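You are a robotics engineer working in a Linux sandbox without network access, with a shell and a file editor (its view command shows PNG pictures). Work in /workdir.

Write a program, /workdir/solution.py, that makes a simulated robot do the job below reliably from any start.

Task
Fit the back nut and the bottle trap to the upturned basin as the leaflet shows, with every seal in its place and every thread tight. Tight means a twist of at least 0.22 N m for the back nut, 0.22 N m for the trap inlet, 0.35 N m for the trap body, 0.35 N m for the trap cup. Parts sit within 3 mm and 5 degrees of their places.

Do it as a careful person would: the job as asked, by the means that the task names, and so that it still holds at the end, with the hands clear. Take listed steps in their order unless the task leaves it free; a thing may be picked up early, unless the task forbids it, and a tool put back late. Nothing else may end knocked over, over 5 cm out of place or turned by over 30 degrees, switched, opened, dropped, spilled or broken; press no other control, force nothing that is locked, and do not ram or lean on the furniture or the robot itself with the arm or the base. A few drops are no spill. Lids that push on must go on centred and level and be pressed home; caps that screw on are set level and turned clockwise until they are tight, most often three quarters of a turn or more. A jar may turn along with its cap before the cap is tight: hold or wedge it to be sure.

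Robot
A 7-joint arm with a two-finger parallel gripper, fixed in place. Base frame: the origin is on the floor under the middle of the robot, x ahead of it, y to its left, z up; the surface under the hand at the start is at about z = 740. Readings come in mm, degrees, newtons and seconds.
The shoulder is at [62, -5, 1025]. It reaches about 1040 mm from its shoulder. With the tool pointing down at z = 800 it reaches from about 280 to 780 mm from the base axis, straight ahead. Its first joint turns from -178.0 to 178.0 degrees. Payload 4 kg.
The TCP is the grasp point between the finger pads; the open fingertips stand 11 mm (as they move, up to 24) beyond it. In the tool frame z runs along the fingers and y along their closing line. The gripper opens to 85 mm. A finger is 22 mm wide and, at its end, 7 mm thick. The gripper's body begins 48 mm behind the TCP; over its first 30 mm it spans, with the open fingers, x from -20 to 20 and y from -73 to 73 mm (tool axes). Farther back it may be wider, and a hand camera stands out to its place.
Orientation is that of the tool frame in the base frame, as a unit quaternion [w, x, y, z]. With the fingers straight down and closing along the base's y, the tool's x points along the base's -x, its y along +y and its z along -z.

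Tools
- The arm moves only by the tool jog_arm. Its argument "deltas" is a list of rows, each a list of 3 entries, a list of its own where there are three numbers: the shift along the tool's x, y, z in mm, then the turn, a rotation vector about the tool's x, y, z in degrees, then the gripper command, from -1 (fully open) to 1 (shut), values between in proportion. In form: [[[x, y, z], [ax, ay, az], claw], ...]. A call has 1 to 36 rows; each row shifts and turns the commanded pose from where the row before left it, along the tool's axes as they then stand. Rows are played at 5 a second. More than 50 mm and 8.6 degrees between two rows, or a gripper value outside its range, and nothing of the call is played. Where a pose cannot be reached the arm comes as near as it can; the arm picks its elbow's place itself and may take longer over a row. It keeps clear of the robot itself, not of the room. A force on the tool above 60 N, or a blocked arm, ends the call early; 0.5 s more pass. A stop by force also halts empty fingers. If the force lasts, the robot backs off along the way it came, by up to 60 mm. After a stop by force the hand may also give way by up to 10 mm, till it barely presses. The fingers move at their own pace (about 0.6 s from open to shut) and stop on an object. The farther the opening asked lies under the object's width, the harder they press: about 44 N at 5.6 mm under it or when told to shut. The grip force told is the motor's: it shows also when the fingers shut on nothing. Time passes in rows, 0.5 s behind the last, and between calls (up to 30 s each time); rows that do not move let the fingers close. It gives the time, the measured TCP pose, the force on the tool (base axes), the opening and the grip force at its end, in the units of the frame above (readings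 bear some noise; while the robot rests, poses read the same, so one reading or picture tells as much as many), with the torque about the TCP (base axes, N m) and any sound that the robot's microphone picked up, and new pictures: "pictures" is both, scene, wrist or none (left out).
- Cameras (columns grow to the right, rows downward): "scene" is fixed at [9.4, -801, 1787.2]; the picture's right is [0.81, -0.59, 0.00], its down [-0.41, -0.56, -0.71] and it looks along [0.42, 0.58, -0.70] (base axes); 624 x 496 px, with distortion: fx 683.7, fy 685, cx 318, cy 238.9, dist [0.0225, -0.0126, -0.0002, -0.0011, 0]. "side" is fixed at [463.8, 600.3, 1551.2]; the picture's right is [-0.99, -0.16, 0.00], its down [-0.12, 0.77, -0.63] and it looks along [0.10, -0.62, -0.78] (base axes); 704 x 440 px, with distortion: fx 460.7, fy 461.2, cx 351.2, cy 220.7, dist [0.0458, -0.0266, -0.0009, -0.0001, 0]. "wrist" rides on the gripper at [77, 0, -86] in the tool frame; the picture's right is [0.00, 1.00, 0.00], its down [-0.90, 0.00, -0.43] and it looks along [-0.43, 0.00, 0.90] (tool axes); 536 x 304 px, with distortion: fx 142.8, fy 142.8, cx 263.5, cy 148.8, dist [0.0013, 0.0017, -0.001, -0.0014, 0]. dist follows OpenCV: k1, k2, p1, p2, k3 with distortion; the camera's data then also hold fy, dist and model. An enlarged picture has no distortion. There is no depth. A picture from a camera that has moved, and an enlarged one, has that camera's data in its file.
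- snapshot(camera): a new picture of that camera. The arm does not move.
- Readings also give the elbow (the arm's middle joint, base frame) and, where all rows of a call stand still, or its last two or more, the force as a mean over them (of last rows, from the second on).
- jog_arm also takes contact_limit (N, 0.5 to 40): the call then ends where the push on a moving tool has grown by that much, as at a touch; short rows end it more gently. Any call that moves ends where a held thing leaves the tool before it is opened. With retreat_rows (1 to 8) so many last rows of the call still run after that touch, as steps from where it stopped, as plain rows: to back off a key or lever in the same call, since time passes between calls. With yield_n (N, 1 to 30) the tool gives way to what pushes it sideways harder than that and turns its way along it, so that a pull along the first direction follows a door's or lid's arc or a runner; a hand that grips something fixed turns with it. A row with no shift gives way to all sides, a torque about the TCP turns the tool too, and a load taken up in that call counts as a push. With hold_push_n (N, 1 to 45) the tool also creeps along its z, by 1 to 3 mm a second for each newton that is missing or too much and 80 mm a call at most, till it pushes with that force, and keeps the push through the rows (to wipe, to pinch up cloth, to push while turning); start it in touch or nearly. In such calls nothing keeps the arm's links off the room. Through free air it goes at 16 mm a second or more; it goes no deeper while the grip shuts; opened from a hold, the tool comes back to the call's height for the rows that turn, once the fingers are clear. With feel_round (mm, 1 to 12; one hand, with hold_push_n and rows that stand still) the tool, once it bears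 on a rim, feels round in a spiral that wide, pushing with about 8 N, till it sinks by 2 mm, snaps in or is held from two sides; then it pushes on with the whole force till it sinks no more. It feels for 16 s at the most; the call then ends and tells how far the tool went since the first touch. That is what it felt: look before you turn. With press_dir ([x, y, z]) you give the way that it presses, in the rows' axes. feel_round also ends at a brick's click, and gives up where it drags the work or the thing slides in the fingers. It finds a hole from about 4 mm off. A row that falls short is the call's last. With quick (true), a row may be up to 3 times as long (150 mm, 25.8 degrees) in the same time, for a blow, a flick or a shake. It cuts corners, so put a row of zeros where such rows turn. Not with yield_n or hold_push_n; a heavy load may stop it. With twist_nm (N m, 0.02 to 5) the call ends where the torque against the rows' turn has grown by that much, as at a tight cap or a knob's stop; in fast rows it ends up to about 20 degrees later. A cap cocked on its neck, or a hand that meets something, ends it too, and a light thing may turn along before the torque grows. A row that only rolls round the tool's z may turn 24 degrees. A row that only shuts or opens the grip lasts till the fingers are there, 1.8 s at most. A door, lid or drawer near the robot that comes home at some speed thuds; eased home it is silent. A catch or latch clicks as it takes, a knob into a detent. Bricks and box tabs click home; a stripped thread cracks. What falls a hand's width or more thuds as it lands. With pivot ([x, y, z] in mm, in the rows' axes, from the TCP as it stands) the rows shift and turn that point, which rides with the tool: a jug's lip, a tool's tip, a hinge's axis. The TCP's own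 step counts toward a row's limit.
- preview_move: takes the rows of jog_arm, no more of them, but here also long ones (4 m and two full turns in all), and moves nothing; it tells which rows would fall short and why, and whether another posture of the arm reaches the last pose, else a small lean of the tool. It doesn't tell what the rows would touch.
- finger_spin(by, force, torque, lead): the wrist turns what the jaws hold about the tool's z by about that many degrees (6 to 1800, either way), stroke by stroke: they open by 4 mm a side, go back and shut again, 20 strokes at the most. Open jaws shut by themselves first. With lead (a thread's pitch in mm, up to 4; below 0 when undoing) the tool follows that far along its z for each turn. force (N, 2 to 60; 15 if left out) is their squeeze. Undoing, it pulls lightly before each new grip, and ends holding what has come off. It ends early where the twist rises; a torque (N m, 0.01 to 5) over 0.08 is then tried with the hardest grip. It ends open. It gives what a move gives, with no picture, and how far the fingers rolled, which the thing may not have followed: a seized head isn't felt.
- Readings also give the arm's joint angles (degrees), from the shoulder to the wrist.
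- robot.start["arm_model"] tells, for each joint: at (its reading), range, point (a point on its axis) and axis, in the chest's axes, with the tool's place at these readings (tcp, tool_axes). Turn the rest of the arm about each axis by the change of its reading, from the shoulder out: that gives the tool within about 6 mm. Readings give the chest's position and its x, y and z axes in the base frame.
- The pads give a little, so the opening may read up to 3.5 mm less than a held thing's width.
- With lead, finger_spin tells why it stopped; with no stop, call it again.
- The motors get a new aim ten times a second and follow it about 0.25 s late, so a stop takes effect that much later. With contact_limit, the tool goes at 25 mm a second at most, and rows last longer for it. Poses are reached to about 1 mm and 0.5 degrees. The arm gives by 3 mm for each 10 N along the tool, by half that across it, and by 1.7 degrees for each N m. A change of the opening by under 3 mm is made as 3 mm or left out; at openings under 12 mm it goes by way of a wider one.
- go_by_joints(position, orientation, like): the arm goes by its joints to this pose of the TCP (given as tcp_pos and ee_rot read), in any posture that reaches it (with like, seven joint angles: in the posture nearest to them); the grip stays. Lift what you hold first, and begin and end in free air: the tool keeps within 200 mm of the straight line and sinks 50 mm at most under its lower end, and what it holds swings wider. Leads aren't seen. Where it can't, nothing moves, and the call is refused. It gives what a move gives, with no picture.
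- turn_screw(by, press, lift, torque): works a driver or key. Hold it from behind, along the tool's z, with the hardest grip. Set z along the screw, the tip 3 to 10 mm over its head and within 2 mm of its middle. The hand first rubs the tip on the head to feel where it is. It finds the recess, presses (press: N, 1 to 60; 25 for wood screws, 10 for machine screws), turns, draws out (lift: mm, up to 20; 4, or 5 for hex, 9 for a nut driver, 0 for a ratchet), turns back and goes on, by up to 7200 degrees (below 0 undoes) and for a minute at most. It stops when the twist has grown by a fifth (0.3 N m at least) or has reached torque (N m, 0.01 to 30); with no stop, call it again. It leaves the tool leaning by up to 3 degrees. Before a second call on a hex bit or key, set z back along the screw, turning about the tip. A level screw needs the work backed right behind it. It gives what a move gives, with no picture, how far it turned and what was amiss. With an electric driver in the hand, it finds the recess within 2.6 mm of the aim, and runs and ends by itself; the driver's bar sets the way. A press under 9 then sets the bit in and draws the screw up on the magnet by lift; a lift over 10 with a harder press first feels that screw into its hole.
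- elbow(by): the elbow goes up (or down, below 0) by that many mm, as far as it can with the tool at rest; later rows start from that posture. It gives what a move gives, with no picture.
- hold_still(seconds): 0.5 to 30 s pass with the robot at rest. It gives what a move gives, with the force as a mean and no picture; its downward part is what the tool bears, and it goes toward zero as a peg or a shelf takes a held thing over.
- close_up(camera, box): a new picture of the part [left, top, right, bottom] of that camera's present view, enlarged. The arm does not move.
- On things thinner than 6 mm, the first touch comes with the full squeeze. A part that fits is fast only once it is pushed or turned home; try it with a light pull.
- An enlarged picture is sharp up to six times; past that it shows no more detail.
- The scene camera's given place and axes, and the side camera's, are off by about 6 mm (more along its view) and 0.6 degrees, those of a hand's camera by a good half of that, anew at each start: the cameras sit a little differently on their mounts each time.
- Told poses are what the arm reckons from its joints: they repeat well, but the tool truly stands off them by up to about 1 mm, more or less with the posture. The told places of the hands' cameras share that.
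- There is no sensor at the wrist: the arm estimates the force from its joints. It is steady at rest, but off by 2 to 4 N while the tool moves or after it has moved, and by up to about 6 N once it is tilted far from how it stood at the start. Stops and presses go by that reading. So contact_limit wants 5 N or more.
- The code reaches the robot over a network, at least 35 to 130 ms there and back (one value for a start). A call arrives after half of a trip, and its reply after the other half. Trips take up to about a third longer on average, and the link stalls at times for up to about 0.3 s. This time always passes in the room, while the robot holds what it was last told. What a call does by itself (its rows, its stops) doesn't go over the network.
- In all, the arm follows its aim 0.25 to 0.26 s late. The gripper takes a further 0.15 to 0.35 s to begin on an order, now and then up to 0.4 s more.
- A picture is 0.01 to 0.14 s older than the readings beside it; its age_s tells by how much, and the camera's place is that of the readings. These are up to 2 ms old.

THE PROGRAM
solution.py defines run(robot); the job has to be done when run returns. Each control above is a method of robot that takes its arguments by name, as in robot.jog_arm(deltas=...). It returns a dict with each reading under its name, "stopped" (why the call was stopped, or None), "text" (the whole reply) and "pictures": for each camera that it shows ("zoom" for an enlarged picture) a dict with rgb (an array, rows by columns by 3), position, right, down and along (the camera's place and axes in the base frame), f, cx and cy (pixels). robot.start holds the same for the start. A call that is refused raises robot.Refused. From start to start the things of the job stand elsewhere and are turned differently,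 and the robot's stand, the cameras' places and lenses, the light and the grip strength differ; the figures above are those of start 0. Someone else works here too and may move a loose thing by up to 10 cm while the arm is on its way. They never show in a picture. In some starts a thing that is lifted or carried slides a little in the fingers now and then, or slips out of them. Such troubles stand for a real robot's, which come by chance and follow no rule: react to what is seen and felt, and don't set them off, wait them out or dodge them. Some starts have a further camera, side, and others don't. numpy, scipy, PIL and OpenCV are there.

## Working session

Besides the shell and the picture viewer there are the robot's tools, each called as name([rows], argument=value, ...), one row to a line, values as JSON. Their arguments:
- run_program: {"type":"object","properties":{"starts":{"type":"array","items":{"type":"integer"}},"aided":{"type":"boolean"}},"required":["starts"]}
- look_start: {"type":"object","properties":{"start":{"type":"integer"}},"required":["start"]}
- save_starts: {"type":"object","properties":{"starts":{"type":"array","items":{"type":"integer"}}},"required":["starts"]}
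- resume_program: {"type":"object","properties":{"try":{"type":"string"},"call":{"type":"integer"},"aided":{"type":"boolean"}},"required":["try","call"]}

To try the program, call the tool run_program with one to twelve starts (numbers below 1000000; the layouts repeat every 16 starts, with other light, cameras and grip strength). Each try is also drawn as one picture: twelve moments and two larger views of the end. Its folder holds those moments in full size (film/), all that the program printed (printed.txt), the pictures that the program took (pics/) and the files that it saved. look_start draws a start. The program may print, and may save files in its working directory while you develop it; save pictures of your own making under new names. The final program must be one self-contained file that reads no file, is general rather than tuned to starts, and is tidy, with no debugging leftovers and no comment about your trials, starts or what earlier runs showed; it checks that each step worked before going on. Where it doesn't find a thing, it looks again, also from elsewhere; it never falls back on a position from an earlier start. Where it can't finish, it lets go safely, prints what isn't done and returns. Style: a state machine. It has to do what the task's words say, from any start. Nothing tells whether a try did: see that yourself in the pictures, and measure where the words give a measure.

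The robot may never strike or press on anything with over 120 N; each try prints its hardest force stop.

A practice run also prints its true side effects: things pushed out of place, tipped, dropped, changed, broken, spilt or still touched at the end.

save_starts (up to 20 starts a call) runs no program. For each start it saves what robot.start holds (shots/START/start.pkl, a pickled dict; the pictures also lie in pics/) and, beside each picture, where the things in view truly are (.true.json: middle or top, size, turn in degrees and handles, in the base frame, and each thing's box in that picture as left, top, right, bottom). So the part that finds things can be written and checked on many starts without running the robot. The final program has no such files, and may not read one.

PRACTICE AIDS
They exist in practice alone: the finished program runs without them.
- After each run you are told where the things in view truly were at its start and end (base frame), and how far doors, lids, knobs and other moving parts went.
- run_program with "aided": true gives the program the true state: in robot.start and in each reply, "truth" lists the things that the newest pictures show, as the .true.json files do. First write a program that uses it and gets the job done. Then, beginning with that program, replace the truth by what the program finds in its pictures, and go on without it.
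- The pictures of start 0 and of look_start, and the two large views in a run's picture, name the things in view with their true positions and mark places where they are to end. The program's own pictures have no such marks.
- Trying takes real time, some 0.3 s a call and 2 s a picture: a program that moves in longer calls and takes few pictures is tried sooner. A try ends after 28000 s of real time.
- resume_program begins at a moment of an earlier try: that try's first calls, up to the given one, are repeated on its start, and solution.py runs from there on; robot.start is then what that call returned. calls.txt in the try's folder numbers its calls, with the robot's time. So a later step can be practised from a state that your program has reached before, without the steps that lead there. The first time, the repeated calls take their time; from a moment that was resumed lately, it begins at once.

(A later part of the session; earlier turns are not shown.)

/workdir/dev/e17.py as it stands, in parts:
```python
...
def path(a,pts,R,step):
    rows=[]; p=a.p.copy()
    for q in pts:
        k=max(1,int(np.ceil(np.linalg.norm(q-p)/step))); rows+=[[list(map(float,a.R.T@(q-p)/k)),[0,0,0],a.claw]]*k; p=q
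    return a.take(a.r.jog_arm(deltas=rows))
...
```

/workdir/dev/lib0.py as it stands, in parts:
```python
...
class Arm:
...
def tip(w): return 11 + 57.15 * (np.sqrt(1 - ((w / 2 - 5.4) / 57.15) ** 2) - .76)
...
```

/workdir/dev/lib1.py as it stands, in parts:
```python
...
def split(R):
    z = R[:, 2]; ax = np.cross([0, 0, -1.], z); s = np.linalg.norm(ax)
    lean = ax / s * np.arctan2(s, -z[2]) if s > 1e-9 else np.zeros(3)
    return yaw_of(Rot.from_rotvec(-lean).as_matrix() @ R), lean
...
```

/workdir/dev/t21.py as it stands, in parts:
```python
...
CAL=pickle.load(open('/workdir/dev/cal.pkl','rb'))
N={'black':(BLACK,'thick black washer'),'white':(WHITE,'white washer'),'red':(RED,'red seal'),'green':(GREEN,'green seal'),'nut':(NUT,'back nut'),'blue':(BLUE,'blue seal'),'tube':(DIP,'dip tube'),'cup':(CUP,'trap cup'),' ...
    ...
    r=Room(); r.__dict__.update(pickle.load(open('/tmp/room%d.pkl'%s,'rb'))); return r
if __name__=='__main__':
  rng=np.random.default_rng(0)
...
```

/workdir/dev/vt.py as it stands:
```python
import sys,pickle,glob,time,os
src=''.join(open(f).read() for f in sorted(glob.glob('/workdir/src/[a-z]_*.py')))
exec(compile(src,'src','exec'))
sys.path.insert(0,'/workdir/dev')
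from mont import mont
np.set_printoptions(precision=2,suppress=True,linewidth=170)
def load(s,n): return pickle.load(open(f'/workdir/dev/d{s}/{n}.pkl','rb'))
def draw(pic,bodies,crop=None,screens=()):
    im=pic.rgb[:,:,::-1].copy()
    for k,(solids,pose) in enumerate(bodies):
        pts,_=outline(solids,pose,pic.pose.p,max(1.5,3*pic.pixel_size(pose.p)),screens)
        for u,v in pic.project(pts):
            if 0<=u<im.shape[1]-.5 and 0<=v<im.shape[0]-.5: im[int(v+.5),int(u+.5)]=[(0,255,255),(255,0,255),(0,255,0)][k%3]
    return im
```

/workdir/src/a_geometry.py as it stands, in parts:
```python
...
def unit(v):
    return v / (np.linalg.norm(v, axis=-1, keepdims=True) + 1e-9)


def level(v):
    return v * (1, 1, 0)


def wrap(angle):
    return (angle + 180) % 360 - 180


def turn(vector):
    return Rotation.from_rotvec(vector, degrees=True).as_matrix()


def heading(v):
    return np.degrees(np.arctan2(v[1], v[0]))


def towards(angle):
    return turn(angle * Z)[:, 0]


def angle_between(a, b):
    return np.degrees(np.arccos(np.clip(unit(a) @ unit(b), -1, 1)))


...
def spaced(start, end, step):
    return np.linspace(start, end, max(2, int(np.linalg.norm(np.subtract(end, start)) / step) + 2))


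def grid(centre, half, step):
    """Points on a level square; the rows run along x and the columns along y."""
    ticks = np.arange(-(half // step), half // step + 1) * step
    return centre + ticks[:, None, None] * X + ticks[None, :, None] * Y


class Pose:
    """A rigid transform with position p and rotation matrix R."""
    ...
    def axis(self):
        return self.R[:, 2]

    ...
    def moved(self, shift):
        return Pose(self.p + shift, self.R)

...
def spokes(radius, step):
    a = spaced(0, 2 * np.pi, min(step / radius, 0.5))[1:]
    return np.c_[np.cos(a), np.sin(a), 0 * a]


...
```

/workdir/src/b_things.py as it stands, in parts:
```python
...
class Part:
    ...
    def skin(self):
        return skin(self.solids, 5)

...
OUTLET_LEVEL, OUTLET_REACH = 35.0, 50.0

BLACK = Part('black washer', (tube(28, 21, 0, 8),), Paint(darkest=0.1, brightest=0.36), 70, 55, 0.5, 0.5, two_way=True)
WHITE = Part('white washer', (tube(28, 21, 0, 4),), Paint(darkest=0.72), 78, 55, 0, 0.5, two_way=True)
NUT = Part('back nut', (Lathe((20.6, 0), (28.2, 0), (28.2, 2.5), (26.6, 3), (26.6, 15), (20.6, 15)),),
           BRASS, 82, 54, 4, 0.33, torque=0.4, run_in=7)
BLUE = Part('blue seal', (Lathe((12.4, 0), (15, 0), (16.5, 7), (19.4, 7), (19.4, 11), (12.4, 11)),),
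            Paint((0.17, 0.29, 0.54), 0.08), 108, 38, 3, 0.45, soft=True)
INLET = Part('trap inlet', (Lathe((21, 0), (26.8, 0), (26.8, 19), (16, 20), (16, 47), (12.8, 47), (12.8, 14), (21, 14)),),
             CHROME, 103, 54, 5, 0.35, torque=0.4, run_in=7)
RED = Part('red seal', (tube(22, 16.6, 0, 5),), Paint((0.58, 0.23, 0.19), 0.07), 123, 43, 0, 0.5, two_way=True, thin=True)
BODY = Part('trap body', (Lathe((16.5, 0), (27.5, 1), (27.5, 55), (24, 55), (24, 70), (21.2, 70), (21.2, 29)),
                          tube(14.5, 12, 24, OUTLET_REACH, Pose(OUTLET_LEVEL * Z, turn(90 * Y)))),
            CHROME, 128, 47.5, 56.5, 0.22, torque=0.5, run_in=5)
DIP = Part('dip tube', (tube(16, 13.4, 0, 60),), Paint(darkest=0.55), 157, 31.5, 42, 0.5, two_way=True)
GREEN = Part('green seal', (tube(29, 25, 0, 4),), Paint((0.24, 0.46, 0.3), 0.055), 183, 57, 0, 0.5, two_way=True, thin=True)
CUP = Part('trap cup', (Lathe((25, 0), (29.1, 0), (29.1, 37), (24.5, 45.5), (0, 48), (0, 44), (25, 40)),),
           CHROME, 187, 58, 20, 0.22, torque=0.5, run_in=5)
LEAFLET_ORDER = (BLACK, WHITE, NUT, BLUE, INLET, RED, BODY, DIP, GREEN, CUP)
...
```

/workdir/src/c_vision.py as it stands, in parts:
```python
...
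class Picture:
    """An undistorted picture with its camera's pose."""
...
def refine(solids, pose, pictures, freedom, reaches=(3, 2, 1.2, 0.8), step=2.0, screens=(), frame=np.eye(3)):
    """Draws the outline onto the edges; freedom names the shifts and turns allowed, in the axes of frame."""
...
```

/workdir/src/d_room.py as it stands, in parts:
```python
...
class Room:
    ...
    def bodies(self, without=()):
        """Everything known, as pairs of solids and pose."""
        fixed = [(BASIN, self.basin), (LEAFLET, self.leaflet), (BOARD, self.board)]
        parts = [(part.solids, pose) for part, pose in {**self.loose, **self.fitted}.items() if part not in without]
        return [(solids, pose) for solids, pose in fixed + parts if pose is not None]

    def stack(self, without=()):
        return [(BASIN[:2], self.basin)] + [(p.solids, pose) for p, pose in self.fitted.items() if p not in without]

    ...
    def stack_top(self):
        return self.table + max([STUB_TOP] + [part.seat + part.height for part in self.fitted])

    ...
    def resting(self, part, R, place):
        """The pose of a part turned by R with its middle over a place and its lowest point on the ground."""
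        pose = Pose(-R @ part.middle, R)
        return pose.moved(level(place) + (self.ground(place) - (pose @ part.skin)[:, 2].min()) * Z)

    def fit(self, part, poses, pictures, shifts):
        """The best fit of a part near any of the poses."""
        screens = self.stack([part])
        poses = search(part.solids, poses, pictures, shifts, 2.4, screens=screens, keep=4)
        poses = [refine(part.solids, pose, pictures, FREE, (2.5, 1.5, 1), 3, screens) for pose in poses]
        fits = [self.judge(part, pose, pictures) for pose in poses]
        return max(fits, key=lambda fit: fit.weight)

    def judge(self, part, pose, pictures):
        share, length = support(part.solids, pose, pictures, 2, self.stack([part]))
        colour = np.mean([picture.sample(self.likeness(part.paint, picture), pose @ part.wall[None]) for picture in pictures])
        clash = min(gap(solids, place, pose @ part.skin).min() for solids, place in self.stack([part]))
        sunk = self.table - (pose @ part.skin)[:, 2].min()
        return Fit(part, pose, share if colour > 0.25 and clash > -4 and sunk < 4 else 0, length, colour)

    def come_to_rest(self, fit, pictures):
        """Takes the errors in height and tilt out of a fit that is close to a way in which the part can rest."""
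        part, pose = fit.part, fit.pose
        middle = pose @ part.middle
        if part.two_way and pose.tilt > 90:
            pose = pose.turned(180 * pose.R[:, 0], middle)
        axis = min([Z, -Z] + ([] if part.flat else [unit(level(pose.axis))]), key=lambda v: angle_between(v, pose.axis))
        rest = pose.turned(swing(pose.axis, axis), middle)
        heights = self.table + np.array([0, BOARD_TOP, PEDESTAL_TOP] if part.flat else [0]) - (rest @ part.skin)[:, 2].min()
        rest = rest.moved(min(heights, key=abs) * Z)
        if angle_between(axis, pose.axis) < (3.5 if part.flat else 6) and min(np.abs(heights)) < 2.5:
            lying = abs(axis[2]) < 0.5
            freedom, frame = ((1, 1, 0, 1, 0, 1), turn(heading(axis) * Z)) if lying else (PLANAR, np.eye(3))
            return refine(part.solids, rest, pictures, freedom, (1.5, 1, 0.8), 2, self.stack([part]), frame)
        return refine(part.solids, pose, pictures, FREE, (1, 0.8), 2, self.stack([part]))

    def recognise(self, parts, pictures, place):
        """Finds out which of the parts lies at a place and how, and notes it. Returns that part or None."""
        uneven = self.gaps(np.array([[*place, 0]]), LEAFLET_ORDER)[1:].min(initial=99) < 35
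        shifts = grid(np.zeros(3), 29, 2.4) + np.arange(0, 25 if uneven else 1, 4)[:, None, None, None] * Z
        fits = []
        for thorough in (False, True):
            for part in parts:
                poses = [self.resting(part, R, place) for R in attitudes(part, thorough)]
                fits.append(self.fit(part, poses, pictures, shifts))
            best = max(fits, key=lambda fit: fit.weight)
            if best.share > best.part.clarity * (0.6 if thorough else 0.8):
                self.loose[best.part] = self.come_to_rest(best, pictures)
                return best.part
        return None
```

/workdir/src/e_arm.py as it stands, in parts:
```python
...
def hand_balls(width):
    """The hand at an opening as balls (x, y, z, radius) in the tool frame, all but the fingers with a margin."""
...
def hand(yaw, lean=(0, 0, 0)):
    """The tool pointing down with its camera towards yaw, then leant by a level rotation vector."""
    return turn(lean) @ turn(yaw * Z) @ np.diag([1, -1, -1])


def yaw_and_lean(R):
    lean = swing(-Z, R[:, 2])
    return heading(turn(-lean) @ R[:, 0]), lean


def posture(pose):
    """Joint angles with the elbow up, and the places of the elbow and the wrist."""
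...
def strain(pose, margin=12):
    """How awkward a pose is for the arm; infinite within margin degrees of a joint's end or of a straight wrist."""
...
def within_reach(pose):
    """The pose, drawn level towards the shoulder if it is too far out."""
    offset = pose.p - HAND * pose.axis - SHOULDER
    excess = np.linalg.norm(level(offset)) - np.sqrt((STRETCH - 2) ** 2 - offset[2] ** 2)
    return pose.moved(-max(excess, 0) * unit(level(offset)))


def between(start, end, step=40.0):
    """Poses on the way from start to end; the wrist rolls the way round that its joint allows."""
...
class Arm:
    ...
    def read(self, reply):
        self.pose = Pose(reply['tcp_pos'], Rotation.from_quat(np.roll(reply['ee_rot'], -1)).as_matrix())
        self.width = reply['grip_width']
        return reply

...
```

```bash
cd /workdir; python3 - <<'EOF'
s=open('src/b_things.py').read()
s=s.replace("0.5, 0.5, two_way","0.5, 0.48, two_way").replace("78, 55, 0, 0.5,","78, 55, 0, 0.6,").replace("4, 0.33,","4, 0.28,").replace("3, 0.45,","3, 0.5,").replace("5, 0.35,","5, 0.31,").replace("42, 0.5,","42, 0.6,").replace("20, 0.22,","20, 0.2,")
open('src/b_things.py','w').write(s)
s=open('src/d_room.py').read()
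old=s[s.index("        if angle_between(axis, pose.axis) <"):s.index("    def recognise")]
new='''        if angle_between(axis, pose.axis) < 8 and min(np.abs(heights)) < 3.5:
            lying = abs(axis[2]) < 0.5
            freedom, frame = ((1, 1, 0, 1, 0, 1), turn(heading(axis) * Z)) if lying else (PLANAR, np.eye(3))
            rest = refine(part.solids, rest, pictures, freedom, (2, 1.2, 0.8), 2, self.stack([part]), frame)
            if self.judge(part, rest, pictures).share > 0.8 * fit.share:
                return rest
        return refine(part.solids, pose, pictures, FREE, (1, 0.8), 2, self.stack([part]))

'''
s=s.replace(old,new)
open('src/d_room.py','w').write(s)
EOF
cat > src/f_planner.py <<'EOF'


# ---------------------------------------------------------------- planning

CRUISE = 85.0
BEARINGS = range(0, 360, 15)


@dataclass(frozen=True)
class Grasp:
    """The tool's pose in a part's frame, and the openings with the part between the fingers and let go."""
    tool: Pose
    width: float
    opening: float
    pitch: float = 0
    cost: float = 0


def tool_at(anchor, closing, approach, width, depth=0.0, offset=0.0):
    """The tool with anchor midway between its pads, depth behind the fingertips and offset along its x."""
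    R = np.c_[np.cross(closing, approach), closing, approach]
    return Pose(anchor - R @ (offset, 0, tip(width) - depth), R)


def end_grasps(part, pitches, upturned=False):
    """Grasps over the top of a part, or over its foot, with the pads' lower corner at the grip level."""
    width = 23 if part.soft else part.grip_width
    over = Pose(part.height * Z, turn(180 * X)) if upturned else Pose()
    for bearing, pitch, room in itertools.product(BEARINGS, pitches, (16, 8)):
        offset = np.clip(0.6 * pitch, -6, 6)
        anchor = ((0 if upturned else part.grip_level) + (11 - abs(offset)) * np.sin(np.radians(abs(pitch)))) * Z
        tool = tool_at(anchor, towards(bearing), turn(pitch * towards(bearing)) @ -Z, width, offset=offset)
        yield Grasp(over @ tool, width, part.grip_width + room, pitch, (pitch / 40) ** 2 + 0.4 * (room < 16))


def side_grasps(part):
    """Grasps round the middle of a tall part from any side; the body is best held across its outlet."""
    if part is BODY:
        middle, span = OUTLET_LEVEL * Z, OUTLET_REACH + part.radius
        holds = [(bearing, middle + (OUTLET_REACH - span / 2) * X, span, 0) for bearing in (0, 180)]
        holds += [(bearing, middle, 2 * part.radius, 1) for bearing in (90, 270)]
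    else:
        holds = [(bearing, (12 * Z if part is INLET else part.middle), part.grip_width, 0) for bearing in BEARINGS]
    for (bearing, anchor, width, cost), pitch in itertools.product(holds, range(-175, 180, 10)):
        tool = tool_at(anchor, towards(bearing), turn(pitch * towards(bearing)) @ -Z, width, 9 if part is INLET else 16)
        yield Grasp(tool, width, min(width + 14, OPEN), pitch, cost)


def wall_grasps(part, pose):
    """Pinches of a thin ring's wall, best where it stands highest."""
    radius = (part.radius + np.sqrt(part.bore ** 2 - 11 ** 2)) / 2 - 0.1
    for bearing, side, roll, pitch in itertools.product(BEARINGS, (-1, 1), range(-24, 25, 8), (-10, 0, 10)):
        outward = towards(bearing)
        tool = tool_at(radius * outward, side * outward, -Z, 16)
        tool = tool.turned(pitch * outward, radius * outward).turned(roll * np.cross(Z, outward), radius * outward)
        yield Grasp(tool, 8, 17, pitch, (roll / 30) ** 2 + (pitch / 8) ** 2 - 20 * (pose.R @ outward)[2])


def carried(balls, poses):
    """The balls at each of the poses."""
    return np.vstack([np.c_[pose @ balls[:, :3], balls[:, 3]] for pose in poses])


def lowest(balls, pose):
    return ((pose @ balls[:, :3])[:, 2] - balls[:, 3]).min()


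def laden_balls(part, grasp):
    points = grasp.tool.inv @ skin(part.solids, 9)
    return np.vstack([hand_balls(grasp.width), np.c_[points, np.zeros(len(points))]])


def cheapest(options, extra):
    """Of (cost, choice) pairs, the choice whose cost plus extra(choice) is least; None if all are infinite."""
    least, best = np.inf, None
    for cost, choice in sorted(options, key=lambda option: option[0]):
        if cost >= least:
            break
        total = cost + extra(choice)
        if total < least:
            least, best = total, choice
    return best


class Planner:
    """Chooses poses and ways for the tool that the arm can reach and that keep clear of what is in the room."""

    def __init__(self, room, arm):
        self.room, self.arm = room, arm

    def crowding(self, balls, poses, without=()):
        """A cost for nearness to things at any of the poses; infinite where the hand or the forearm would hit one."""
        _, elbow, wrist = posture(poses[0])
        forearm = np.c_[spaced(wrist, elbow, 60), np.full(7, 65)]
        gaps = self.room.gaps(np.vstack([carried(balls, poses), forearm]), without)
        return np.inf if gaps.min() < -1.5 else np.sum(np.clip(1 - gaps[1:] / 12, 0, 2) ** 2)

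    def effort(self, pose):
        """The strain at a pose plus a little for the way there."""
        roll = wrap(yaw_and_lean(pose.R)[0] - yaw_and_lean(self.arm.pose.R)[0])
        return strain(pose) + abs(roll) / 400 + np.linalg.norm(pose.p - self.arm.pose.p) / 800

    def passable(self, start, end, balls, margin):
        poses = between(start, end, 20)
        rolls = [posture(pose)[0][[4, 6]] for pose in [start, *poses]]
        return (all(strain(pose, 2) < np.inf for pose in poses[1::2]) and np.abs(np.diff(rolls, axis=0)).max() < 60
                and self.room.gaps(carried(balls, poses)).min() > margin)

    def route(self, goal, balls):
        """The lowest way to a goal that goes up, across well over the table, and down."""
        ends = []
        for pose in (self.arm.pose, goal):
            margin = min(self.room.gaps(carried(balls, [pose])).min() - 2, 8)
            least = max(self.room.table + CRUISE - lowest(balls, pose), 0)
            raised = [(lift, within_reach(pose.moved((least + lift) * Z))) for lift in (0, 20, 50, 100, 150, 210)]
            ends.append([(lift, top) for lift, top in raised if self.passable(pose, top, balls, margin)])
        ways = [(a + b, [up, down, goal]) for (a, up), (b, down) in itertools.product(*ends)]
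        return cheapest(ways, lambda way: 0 if self.passable(way[0], way[1], balls, 10) else np.inf)

    def views(self, point, count, distance=225, slant=30, without=()):
        """Tool poses from which the camera has a free sight of a point, from clearly different sides."""
        outward = np.cross(unit(level(point)), Z)
        turns = [hand(yaw, lean * outward) for yaw in range(0, 360, 30) for lean in (0, 15, 30)]
        options = []
        for steep, bearing in itertools.product((-15, 0, 10), range(0, 360, 30)):
            back = turn(bearing * Z) @ turn((slant + steep) * Y) @ Z
            rays = (point + 20 * spokes(20, 20))[:, None] + back * np.arange(35, distance, 10.0)[:, None]
            hidden = np.mean(np.any([gap(*body, rays) < 0 for body in self.room.bodies(without)], axis=(0, 2)))
            for R in turns:
                x, y, z = -back @ R
                if -0.38 * z < x < 0.18 * z and abs(y) < 1.1 * z:
                    pose = Pose(point + distance * back - R @ self.arm.mount.p, R)
                    options.append((self.effort(pose) + 6 * hidden + abs(steep) / 15, (pose, back)))
        balls, chosen = hand_balls(OPEN), []

        def extra(option):
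            pose, back = option
            gaps = self.room.gaps(carried(balls, [pose]))
            apart = min([angle_between(back, other) for _, other in chosen], default=90)
            return np.inf if gaps[0] < 70 or gaps.min() < 15 or apart < 20 else max(42 - apart, 0) / 8

        for _ in range(count):
            chosen += filter(None, [cheapest(options, extra)])
        return [pose for pose, _ in chosen]

    def approach(self, part, grasp):
        """The poses from which the hand goes in to take a part, and at which it takes it."""
        tool = self.room.loose[part] @ grasp.tool
        top = (tool.inv @ self.room.loose[part] @ part.skin)[:, 2].min()
        return tool.moved((top - tip(grasp.opening) - 22) * tool.axis), tool

    def pick_up(self, part, grasps, sequel):
        """The best of some grasps; sequel(grasp) is the cost of what has to follow it."""
        def extra(grasp):
            hover, tool = self.approach(part, grasp)
            if max(strain(hover), strain(tool.moved(25 * Z))) == np.inf:
                return np.inf
            way = [tool, Pose((tool.p + hover.p) / 2, tool.R), hover]
            cost = self.crowding(hand_balls(grasp.opening), way, [part]) + self.crowding(hand_balls(grasp.width), [tool], [part])
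            return cost if cost == np.inf else cost + sequel(grasp)

        tools = [(grasp, self.room.loose[part] @ grasp.tool) for grasp in grasps]
        return cheapest([(grasp.cost + self.effort(tool), grasp) for grasp, tool in tools if tool.tilt > 115], extra)

    def put_on(self, part, grasp):
        """The tool's poses with a part just over the stack, and with it as far down as it is brought."""
        goal, top = self.room.goal(part), self.room.stack_top()
        end = Pose(level(goal.p) + (top + 1 if part.thin else goal.p[2] + part.run_in) * Z, goal.R)
        options = []
        for yaw in (180,) if part is BODY else BEARINGS:
            tool = end.turned(yaw * Z, end.p) @ grasp.tool
            hover = tool.moved((top + 13 - end.p[2]) * Z)
            options.append((self.effort(tool) + strain(hover), (hover, tool)))
        balls = hand_balls(grasp.opening)
        return cheapest(options, lambda poses: 0 if self.room.gaps(carried(balls, poses[1:])).min() > -4 else np.inf)

    def free_spots(self, part, near):
        """A few places on the table with room round them and well within reach, the nearest first."""
        places = grid(self.room.basin.p, 480, 40).reshape(-1, 3)
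        radius = np.linalg.norm(level(places), axis=1)
        places = places[(places[:, 0] > 410) & (radius > 480) & (radius < 690) & (np.abs(places[:, 1]) < 460)]
        spots = []
        for place in sorted(places, key=lambda place: np.linalg.norm(place - near)):
            if (all(np.linalg.norm(place - spot) > 75 for spot in spots)
                    and self.room.gaps(np.array([[*(place + 20 * Z), 60]]), [part])[1:].min(initial=99) > 15):
                spots.append(place)
        return spots[:5]

    def put_down(self, part, grasp, spots, tilts):
        """The tool's and the part's poses where it is set on the table at one of the tilts, and the cost of that."""
        balls, options = hand_balls(grasp.opening), []
        for (rank, spot), tilt in itertools.product(enumerate(spots), tilts):
            pose = self.room.resting(part, turn(tilt * grasp.tool.R[:, 1]), spot)
            fall = max(self.room.table - 1 - lowest(balls, pose @ grasp.tool), 0)
            if (pose @ grasp.tool).tilt > 112 and fall < (35 if part.flat else 3):
                for yaw in BEARINGS:
                    turned = pose.moved(fall * Z).turned(yaw * Z, spot)
                    cost = strain(turned @ grasp.tool) + 0.25 * rank + fall / 15 + abs(tilt) / 30
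                    options.append((cost, (turned @ grasp.tool, turned, cost)))
        return cheapest(options, lambda option: self.crowding(balls, [option[0], option[0].moved(-40 * option[0].axis)], [part])
                        + 0 * strain(option[0].moved(-40 * option[0].axis)))

    def transfer(self, part):
        """A grasp with which a part can be fitted, else one with which it can be set down to more advantage.

        Returns the grasp and, for setting down, the tilts and spots to choose from."""
        pose = self.room.loose[part]
        if pose.tilt < 50:
            grasps = wall_grasps(part, pose) if part.thin else end_grasps(part, range(-24, 25, 8) if part is not BODY else (0,))
            grasp = self.pick_up(part, grasps, lambda grasp: 0 if self.put_on(part, grasp) else np.inf)
            if grasp or part.thin:
                return grasp, None
        if part.flat:
            grasps = [grasp for upturned in (False, True) for grasp in end_grasps(part, range(-60, 61, 12), upturned)]
        else:
            grasps = [*side_grasps(part), *end_grasps(part, (-40, -32, -24, -16, 16, 24, 32, 40))]
        spots = self.free_spots(part, pose.p)
        for tilts in ((0,), (-55, -40, 40, 55), (-180,)) if part.flat else ((0,), (-90, 90), (180,)):
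            costs = {}

            def sequel(grasp):
                key = (grasp.pitch, grasp.opening, round(grasp.tool.axis[2], 2))
                if key not in costs:
                    option = self.put_down(part, grasp, spots, tilts)
                    costs[key] = option[2] if option else np.inf
                return costs[key]

            grasp = self.pick_up(part, grasps, sequel)
            if grasp:
                return grasp, (spots, tilts)
        return None, None

    def scoop(self, part):
        """Tool poses that hook a finger under a thin ring's edge and push the ring up onto its peg."""
        centre, rim = self.room.loose[part].p, part.radius - 2.3
        track = ((6, 30), (6, -3.5), (-1, -3.5), (-3.5, 1), (-7, 4.5), (-12, 5), (0, 30))
        options = []
        for bearing, side, lean in itertools.product(BEARINGS, (-1, 1), (28, 35, 42)):
            outward = towards(bearing)
            approach = turn(lean * np.cross(Z, outward)) @ -Z
            upward = np.cross(np.cross(Z, outward), approach)
            poses = [tool_at(centre + (rim + r) * outward + z * Z + 15 * upward, side * upward, approach, 30) for r, z in track]
            options.append((self.effort(poses[1]) + strain(poses[0]) + strain(poses[-2]) + abs(lean - 35) / 7, poses))
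        balls = hand_balls(30)
        return cheapest(options, lambda poses: self.crowding(balls, [poses[1], poses[0], poses[-2]], [part]))
EOF
cat > dev/t22.py <<'EOF'
src=open('/workdir/dev/t21.py').read(); exec(src[:src.index("if __name__")])
class FakeRobot:
    start=pickle.load(open('/workdir/shots/0/start.pkl','rb'))
def setup(s):
    f='/tmp/loose%d.pkl'%s; r=room(s)
    if not os.path.exists(f):
        C=Pose(*CAL[s][1:])
        for n,(part,name) in N.items():
            D=[load(s,n+str(k)) for k in (1,2)]; r.recognise([part],[Picture(d,C) for d in D],np.array(D[0]['truth'][name]['centre'],float))
        pickle.dump({p.name:(q.p,q.R) for p,q in r.loose.items()},open(f,'wb'))
    d=pickle.load(open(f,'rb')); r.loose={p:Pose(*d[p.name]) for p in LEAFLET_ORDER}
    a=Arm(FakeRobot); a.pose=Pose((500,0,1000),hand(90)); return r,a,Planner(r,a)
if __name__=='__main__':
  for s in map(int,sys.argv[1:]):
    r,a,pl=setup(s); o=''; t00=time.time()
    for part in LEAFLET_ORDER:
        t0=time.time(); o+=' | '+part.name.split()[-1 if part.name.startswith(('trap','back','dip')) else 0][:3]
        v=pl.views(r.loose[part]@part.middle,2,without=[part])
        if len(v)<2: o+=' NOVIEW'
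        for p in v:
            if not pl.route(p,hand_balls(85)): o+=' NOROUTEV'
            a.pose=p
        if part.thin:
            sc=pl.scoop(part)
            if not sc: o+=' NOSCOOP'
            else:
                d=-unit(level(sc[1].axis)); q=r.loose[part]; r.loose[part]=q.turned(12*np.cross(d,Z),q.p).moved(-12*d+2*Z)
                if not pl.route(sc[0],hand_balls(30)): o+=' NOROUTES'
        for k in range(3):
            g,down=pl.transfer(part)
            if not g: o+=' NONE'; break
            hover,tool=pl.approach(part,g); o+=' p%d/l%d%s'%(g.pitch,180-tool.tilt,'n' if g.opening-part.grip_width==8 else '')
            if not pl.route(hover,hand_balls(g.opening)): o+=' NOROUTE1'
            del r.loose[part]; a.pose=tool.moved(25*Z)
            if down:
                t,q,c=pl.put_down(part,g,*down); o+='>t%d/l%d'%(q.tilt,180-t.tilt)
                if not pl.route(t.moved(15*Z),laden_balls(part,g)): o+=' NOROUTE2'
                r.loose[part]=q; a.pose=t.moved(-50*t.axis)
            else:
                h,t=pl.put_on(part,g); w=pl.route(h,laden_balls(part,g))
                if not w: o+=' NOROUTE3'
                a.pose=h; break
        r.loose.pop(part,None); r.fitted[part]=r.goal(part)
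        if time.time()-t0>6: o+=' (%.0fs)'%(time.time()-t0)
    print(s,o,'%.0fs'%(time.time()-t00),flush=True)
EOF
cat > dev/par.sh <<'EOF'
#!/bin/bash
export OMP_NUM_THREADS=1 OPENBLAS_NUM_THREADS=1
python3 $1 0 1 2 3 4 5 6 7 > /tmp/a.txt 2>&1 &
python3 $1 8 9 10 11 12 13 14 15 > /tmp/b.txt 2>&1
wait; cat /tmp/a.txt /tmp/b.txt
EOF
chmod +x dev/par.sh; dev/par.sh dev/t22.py
```

```text
0  | bla p0/l0 | whi p0/l0 | nut p0/l0 | blu p0/l0 | inl p8/l7 | red p0/l4 | bod p85/l4>t89/l5 p95/l5>t89/l5 p85/l5>t89/l5 | tub p0/l0 | gre p0/l4 | cup p0/l0 8s
1  | bla p0/l0 | whi p0/l0 | nut p0/l0 | blu p-8/l8 | inl p8/l7 | red p0/l3 | bod p-40/l56>t0/l40 p0/l0 | tub p0/l0 | gre p0/l4 | cup p24/l24 8s
2  | bla p0/l0 | whi p0/l0 | nut p0/l7 | blu p0/l0 | inl p0/l0 | red p0/l4 | bod p-40/l50>t0/l40 p0/l0 | tub p0/l0 | gre p0/l3 | cup p0/l0 7s
3  | bla p0/l0 | whi p0/l0 | nut p0/l0 | blu p8/l7 | inl p-8/l8 | red p0/l4 | bod p45/l45>t0/l45 p0/l0 | tub p0/l0 | gre p0/l4 | cup p0/l0 9s
4  | bla p0/l0 | whi p0/l0 | nut p16/l3 | blu p0/l0 | inl p0/l0 | red p0/l4 | bod p65/l25>t0/l65 p0/l0 | tub p0/l0 | gre p0/l4 | cup p0/l0 8s
5  | bla p0/l0 | whi p0/l0 | nut p0/l0 | blu p0/l0 | inl p16/l16 | red p0/l4 | bod p-32/l62>t0/l32 p0/l0 | tub p0/l0 | gre p0/l4 | cup p8/l8 8s
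6  | bla p0/l0 | whi p0/l0 | nut p0/l0 | blu p0/l0 | inl p8/l7 | red p0/l3 | bod p55/l35>t0/l55 p0/l0 | tub p0/l0 | gre p0/l4 | cup p32/l32>t0/l32 p0/l0 8s
7  | bla p0/l0 | whi p0/l0 | nut p0/l0 | blu p-8/l7 | inl p0/l0 | red p0/l4 | bod p105/l15>t89/l15 p85/l5>t89/l5 p65/l25>t0/l65 | tub p0/l0 | gre p0/l3 | cup p0/l0 9s
8  | bla p0/l0 | whi p0/l0 | nut p0/l0 | blu p0/l0 | inl p0/l0 | red p0/l4 | bod p85/l5>t89/l5 p95/l5>t89/l5 p65/l25>t0/l65 | tub p0/l0 | gre p0/l4 | cup p16/l15 9s
9  | bla p0/l0 | whi p0/l0 | nut p8/l7 | blu p16/l25 | inl p0/l0 | red p0/l4 | bod p45/l45>t0/l45 p0/l0 | tub p8/l7 | gre p0/l4 | cup p8/l8 7s
10  | bla p0/l0 | whi p0/l0 | nut p8/l2 | blu p0/l0 | inl p0/l0 | red p0/l4 | bod p-40/l51>t0/l40 p0/l0 | tub p8/l7 | gre p0/l4 | cup p0/l0 9s
11  | bla p0/l0 | whi p0/l0 | nut p0/l0 | blu p-8/l7 | inl p0/l0 | red p0/l4 | bod p-40/l51>t0/l40 p0/l0 | tub p0/l0 | gre p0/l3 | cup p0/l0 8s
12  | bla p0/l0 | whi p0/l0 | nut p0/l0 | blu p-8/l8 | inl p0/l0 | red p0/l4 | bod p-40/l50>t0/l40 p0/l0 | tub p24/l23 | gre p0/l4 | cup p0/l0 8s
13  | bla p0/l0 | whi p0/l0 | nut p8/l8 | blu p0/l0 | inl p0/l0 | red p0/l4 | bod p-85/l5>t89/l5 p-95/l5>t89/l5 p-85/l5>t89/l5 | tub p0/l0 | gre p0/l3 | cup p0/l0 8s
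14  | bla p0/l0 | whi p0/l0 | nut p16/l15 | blu p-8/l8 | inl p0/l0 | red p0/l4 | bod p-45/l44>t0/l45 p0/l0 | tub p0/l0 | gre p0/l4 | cup p8/l8 7s
15  | bla p0/l0 | whi p8/l8 | nut p8/l7 | blu p0/l0 | inl p0/l0 | red p0/l4 | bod p45/l45>t0/l45 p0/l0 | tub p8/l7 | gre p0/l5 | cup p0/l0 7s
```

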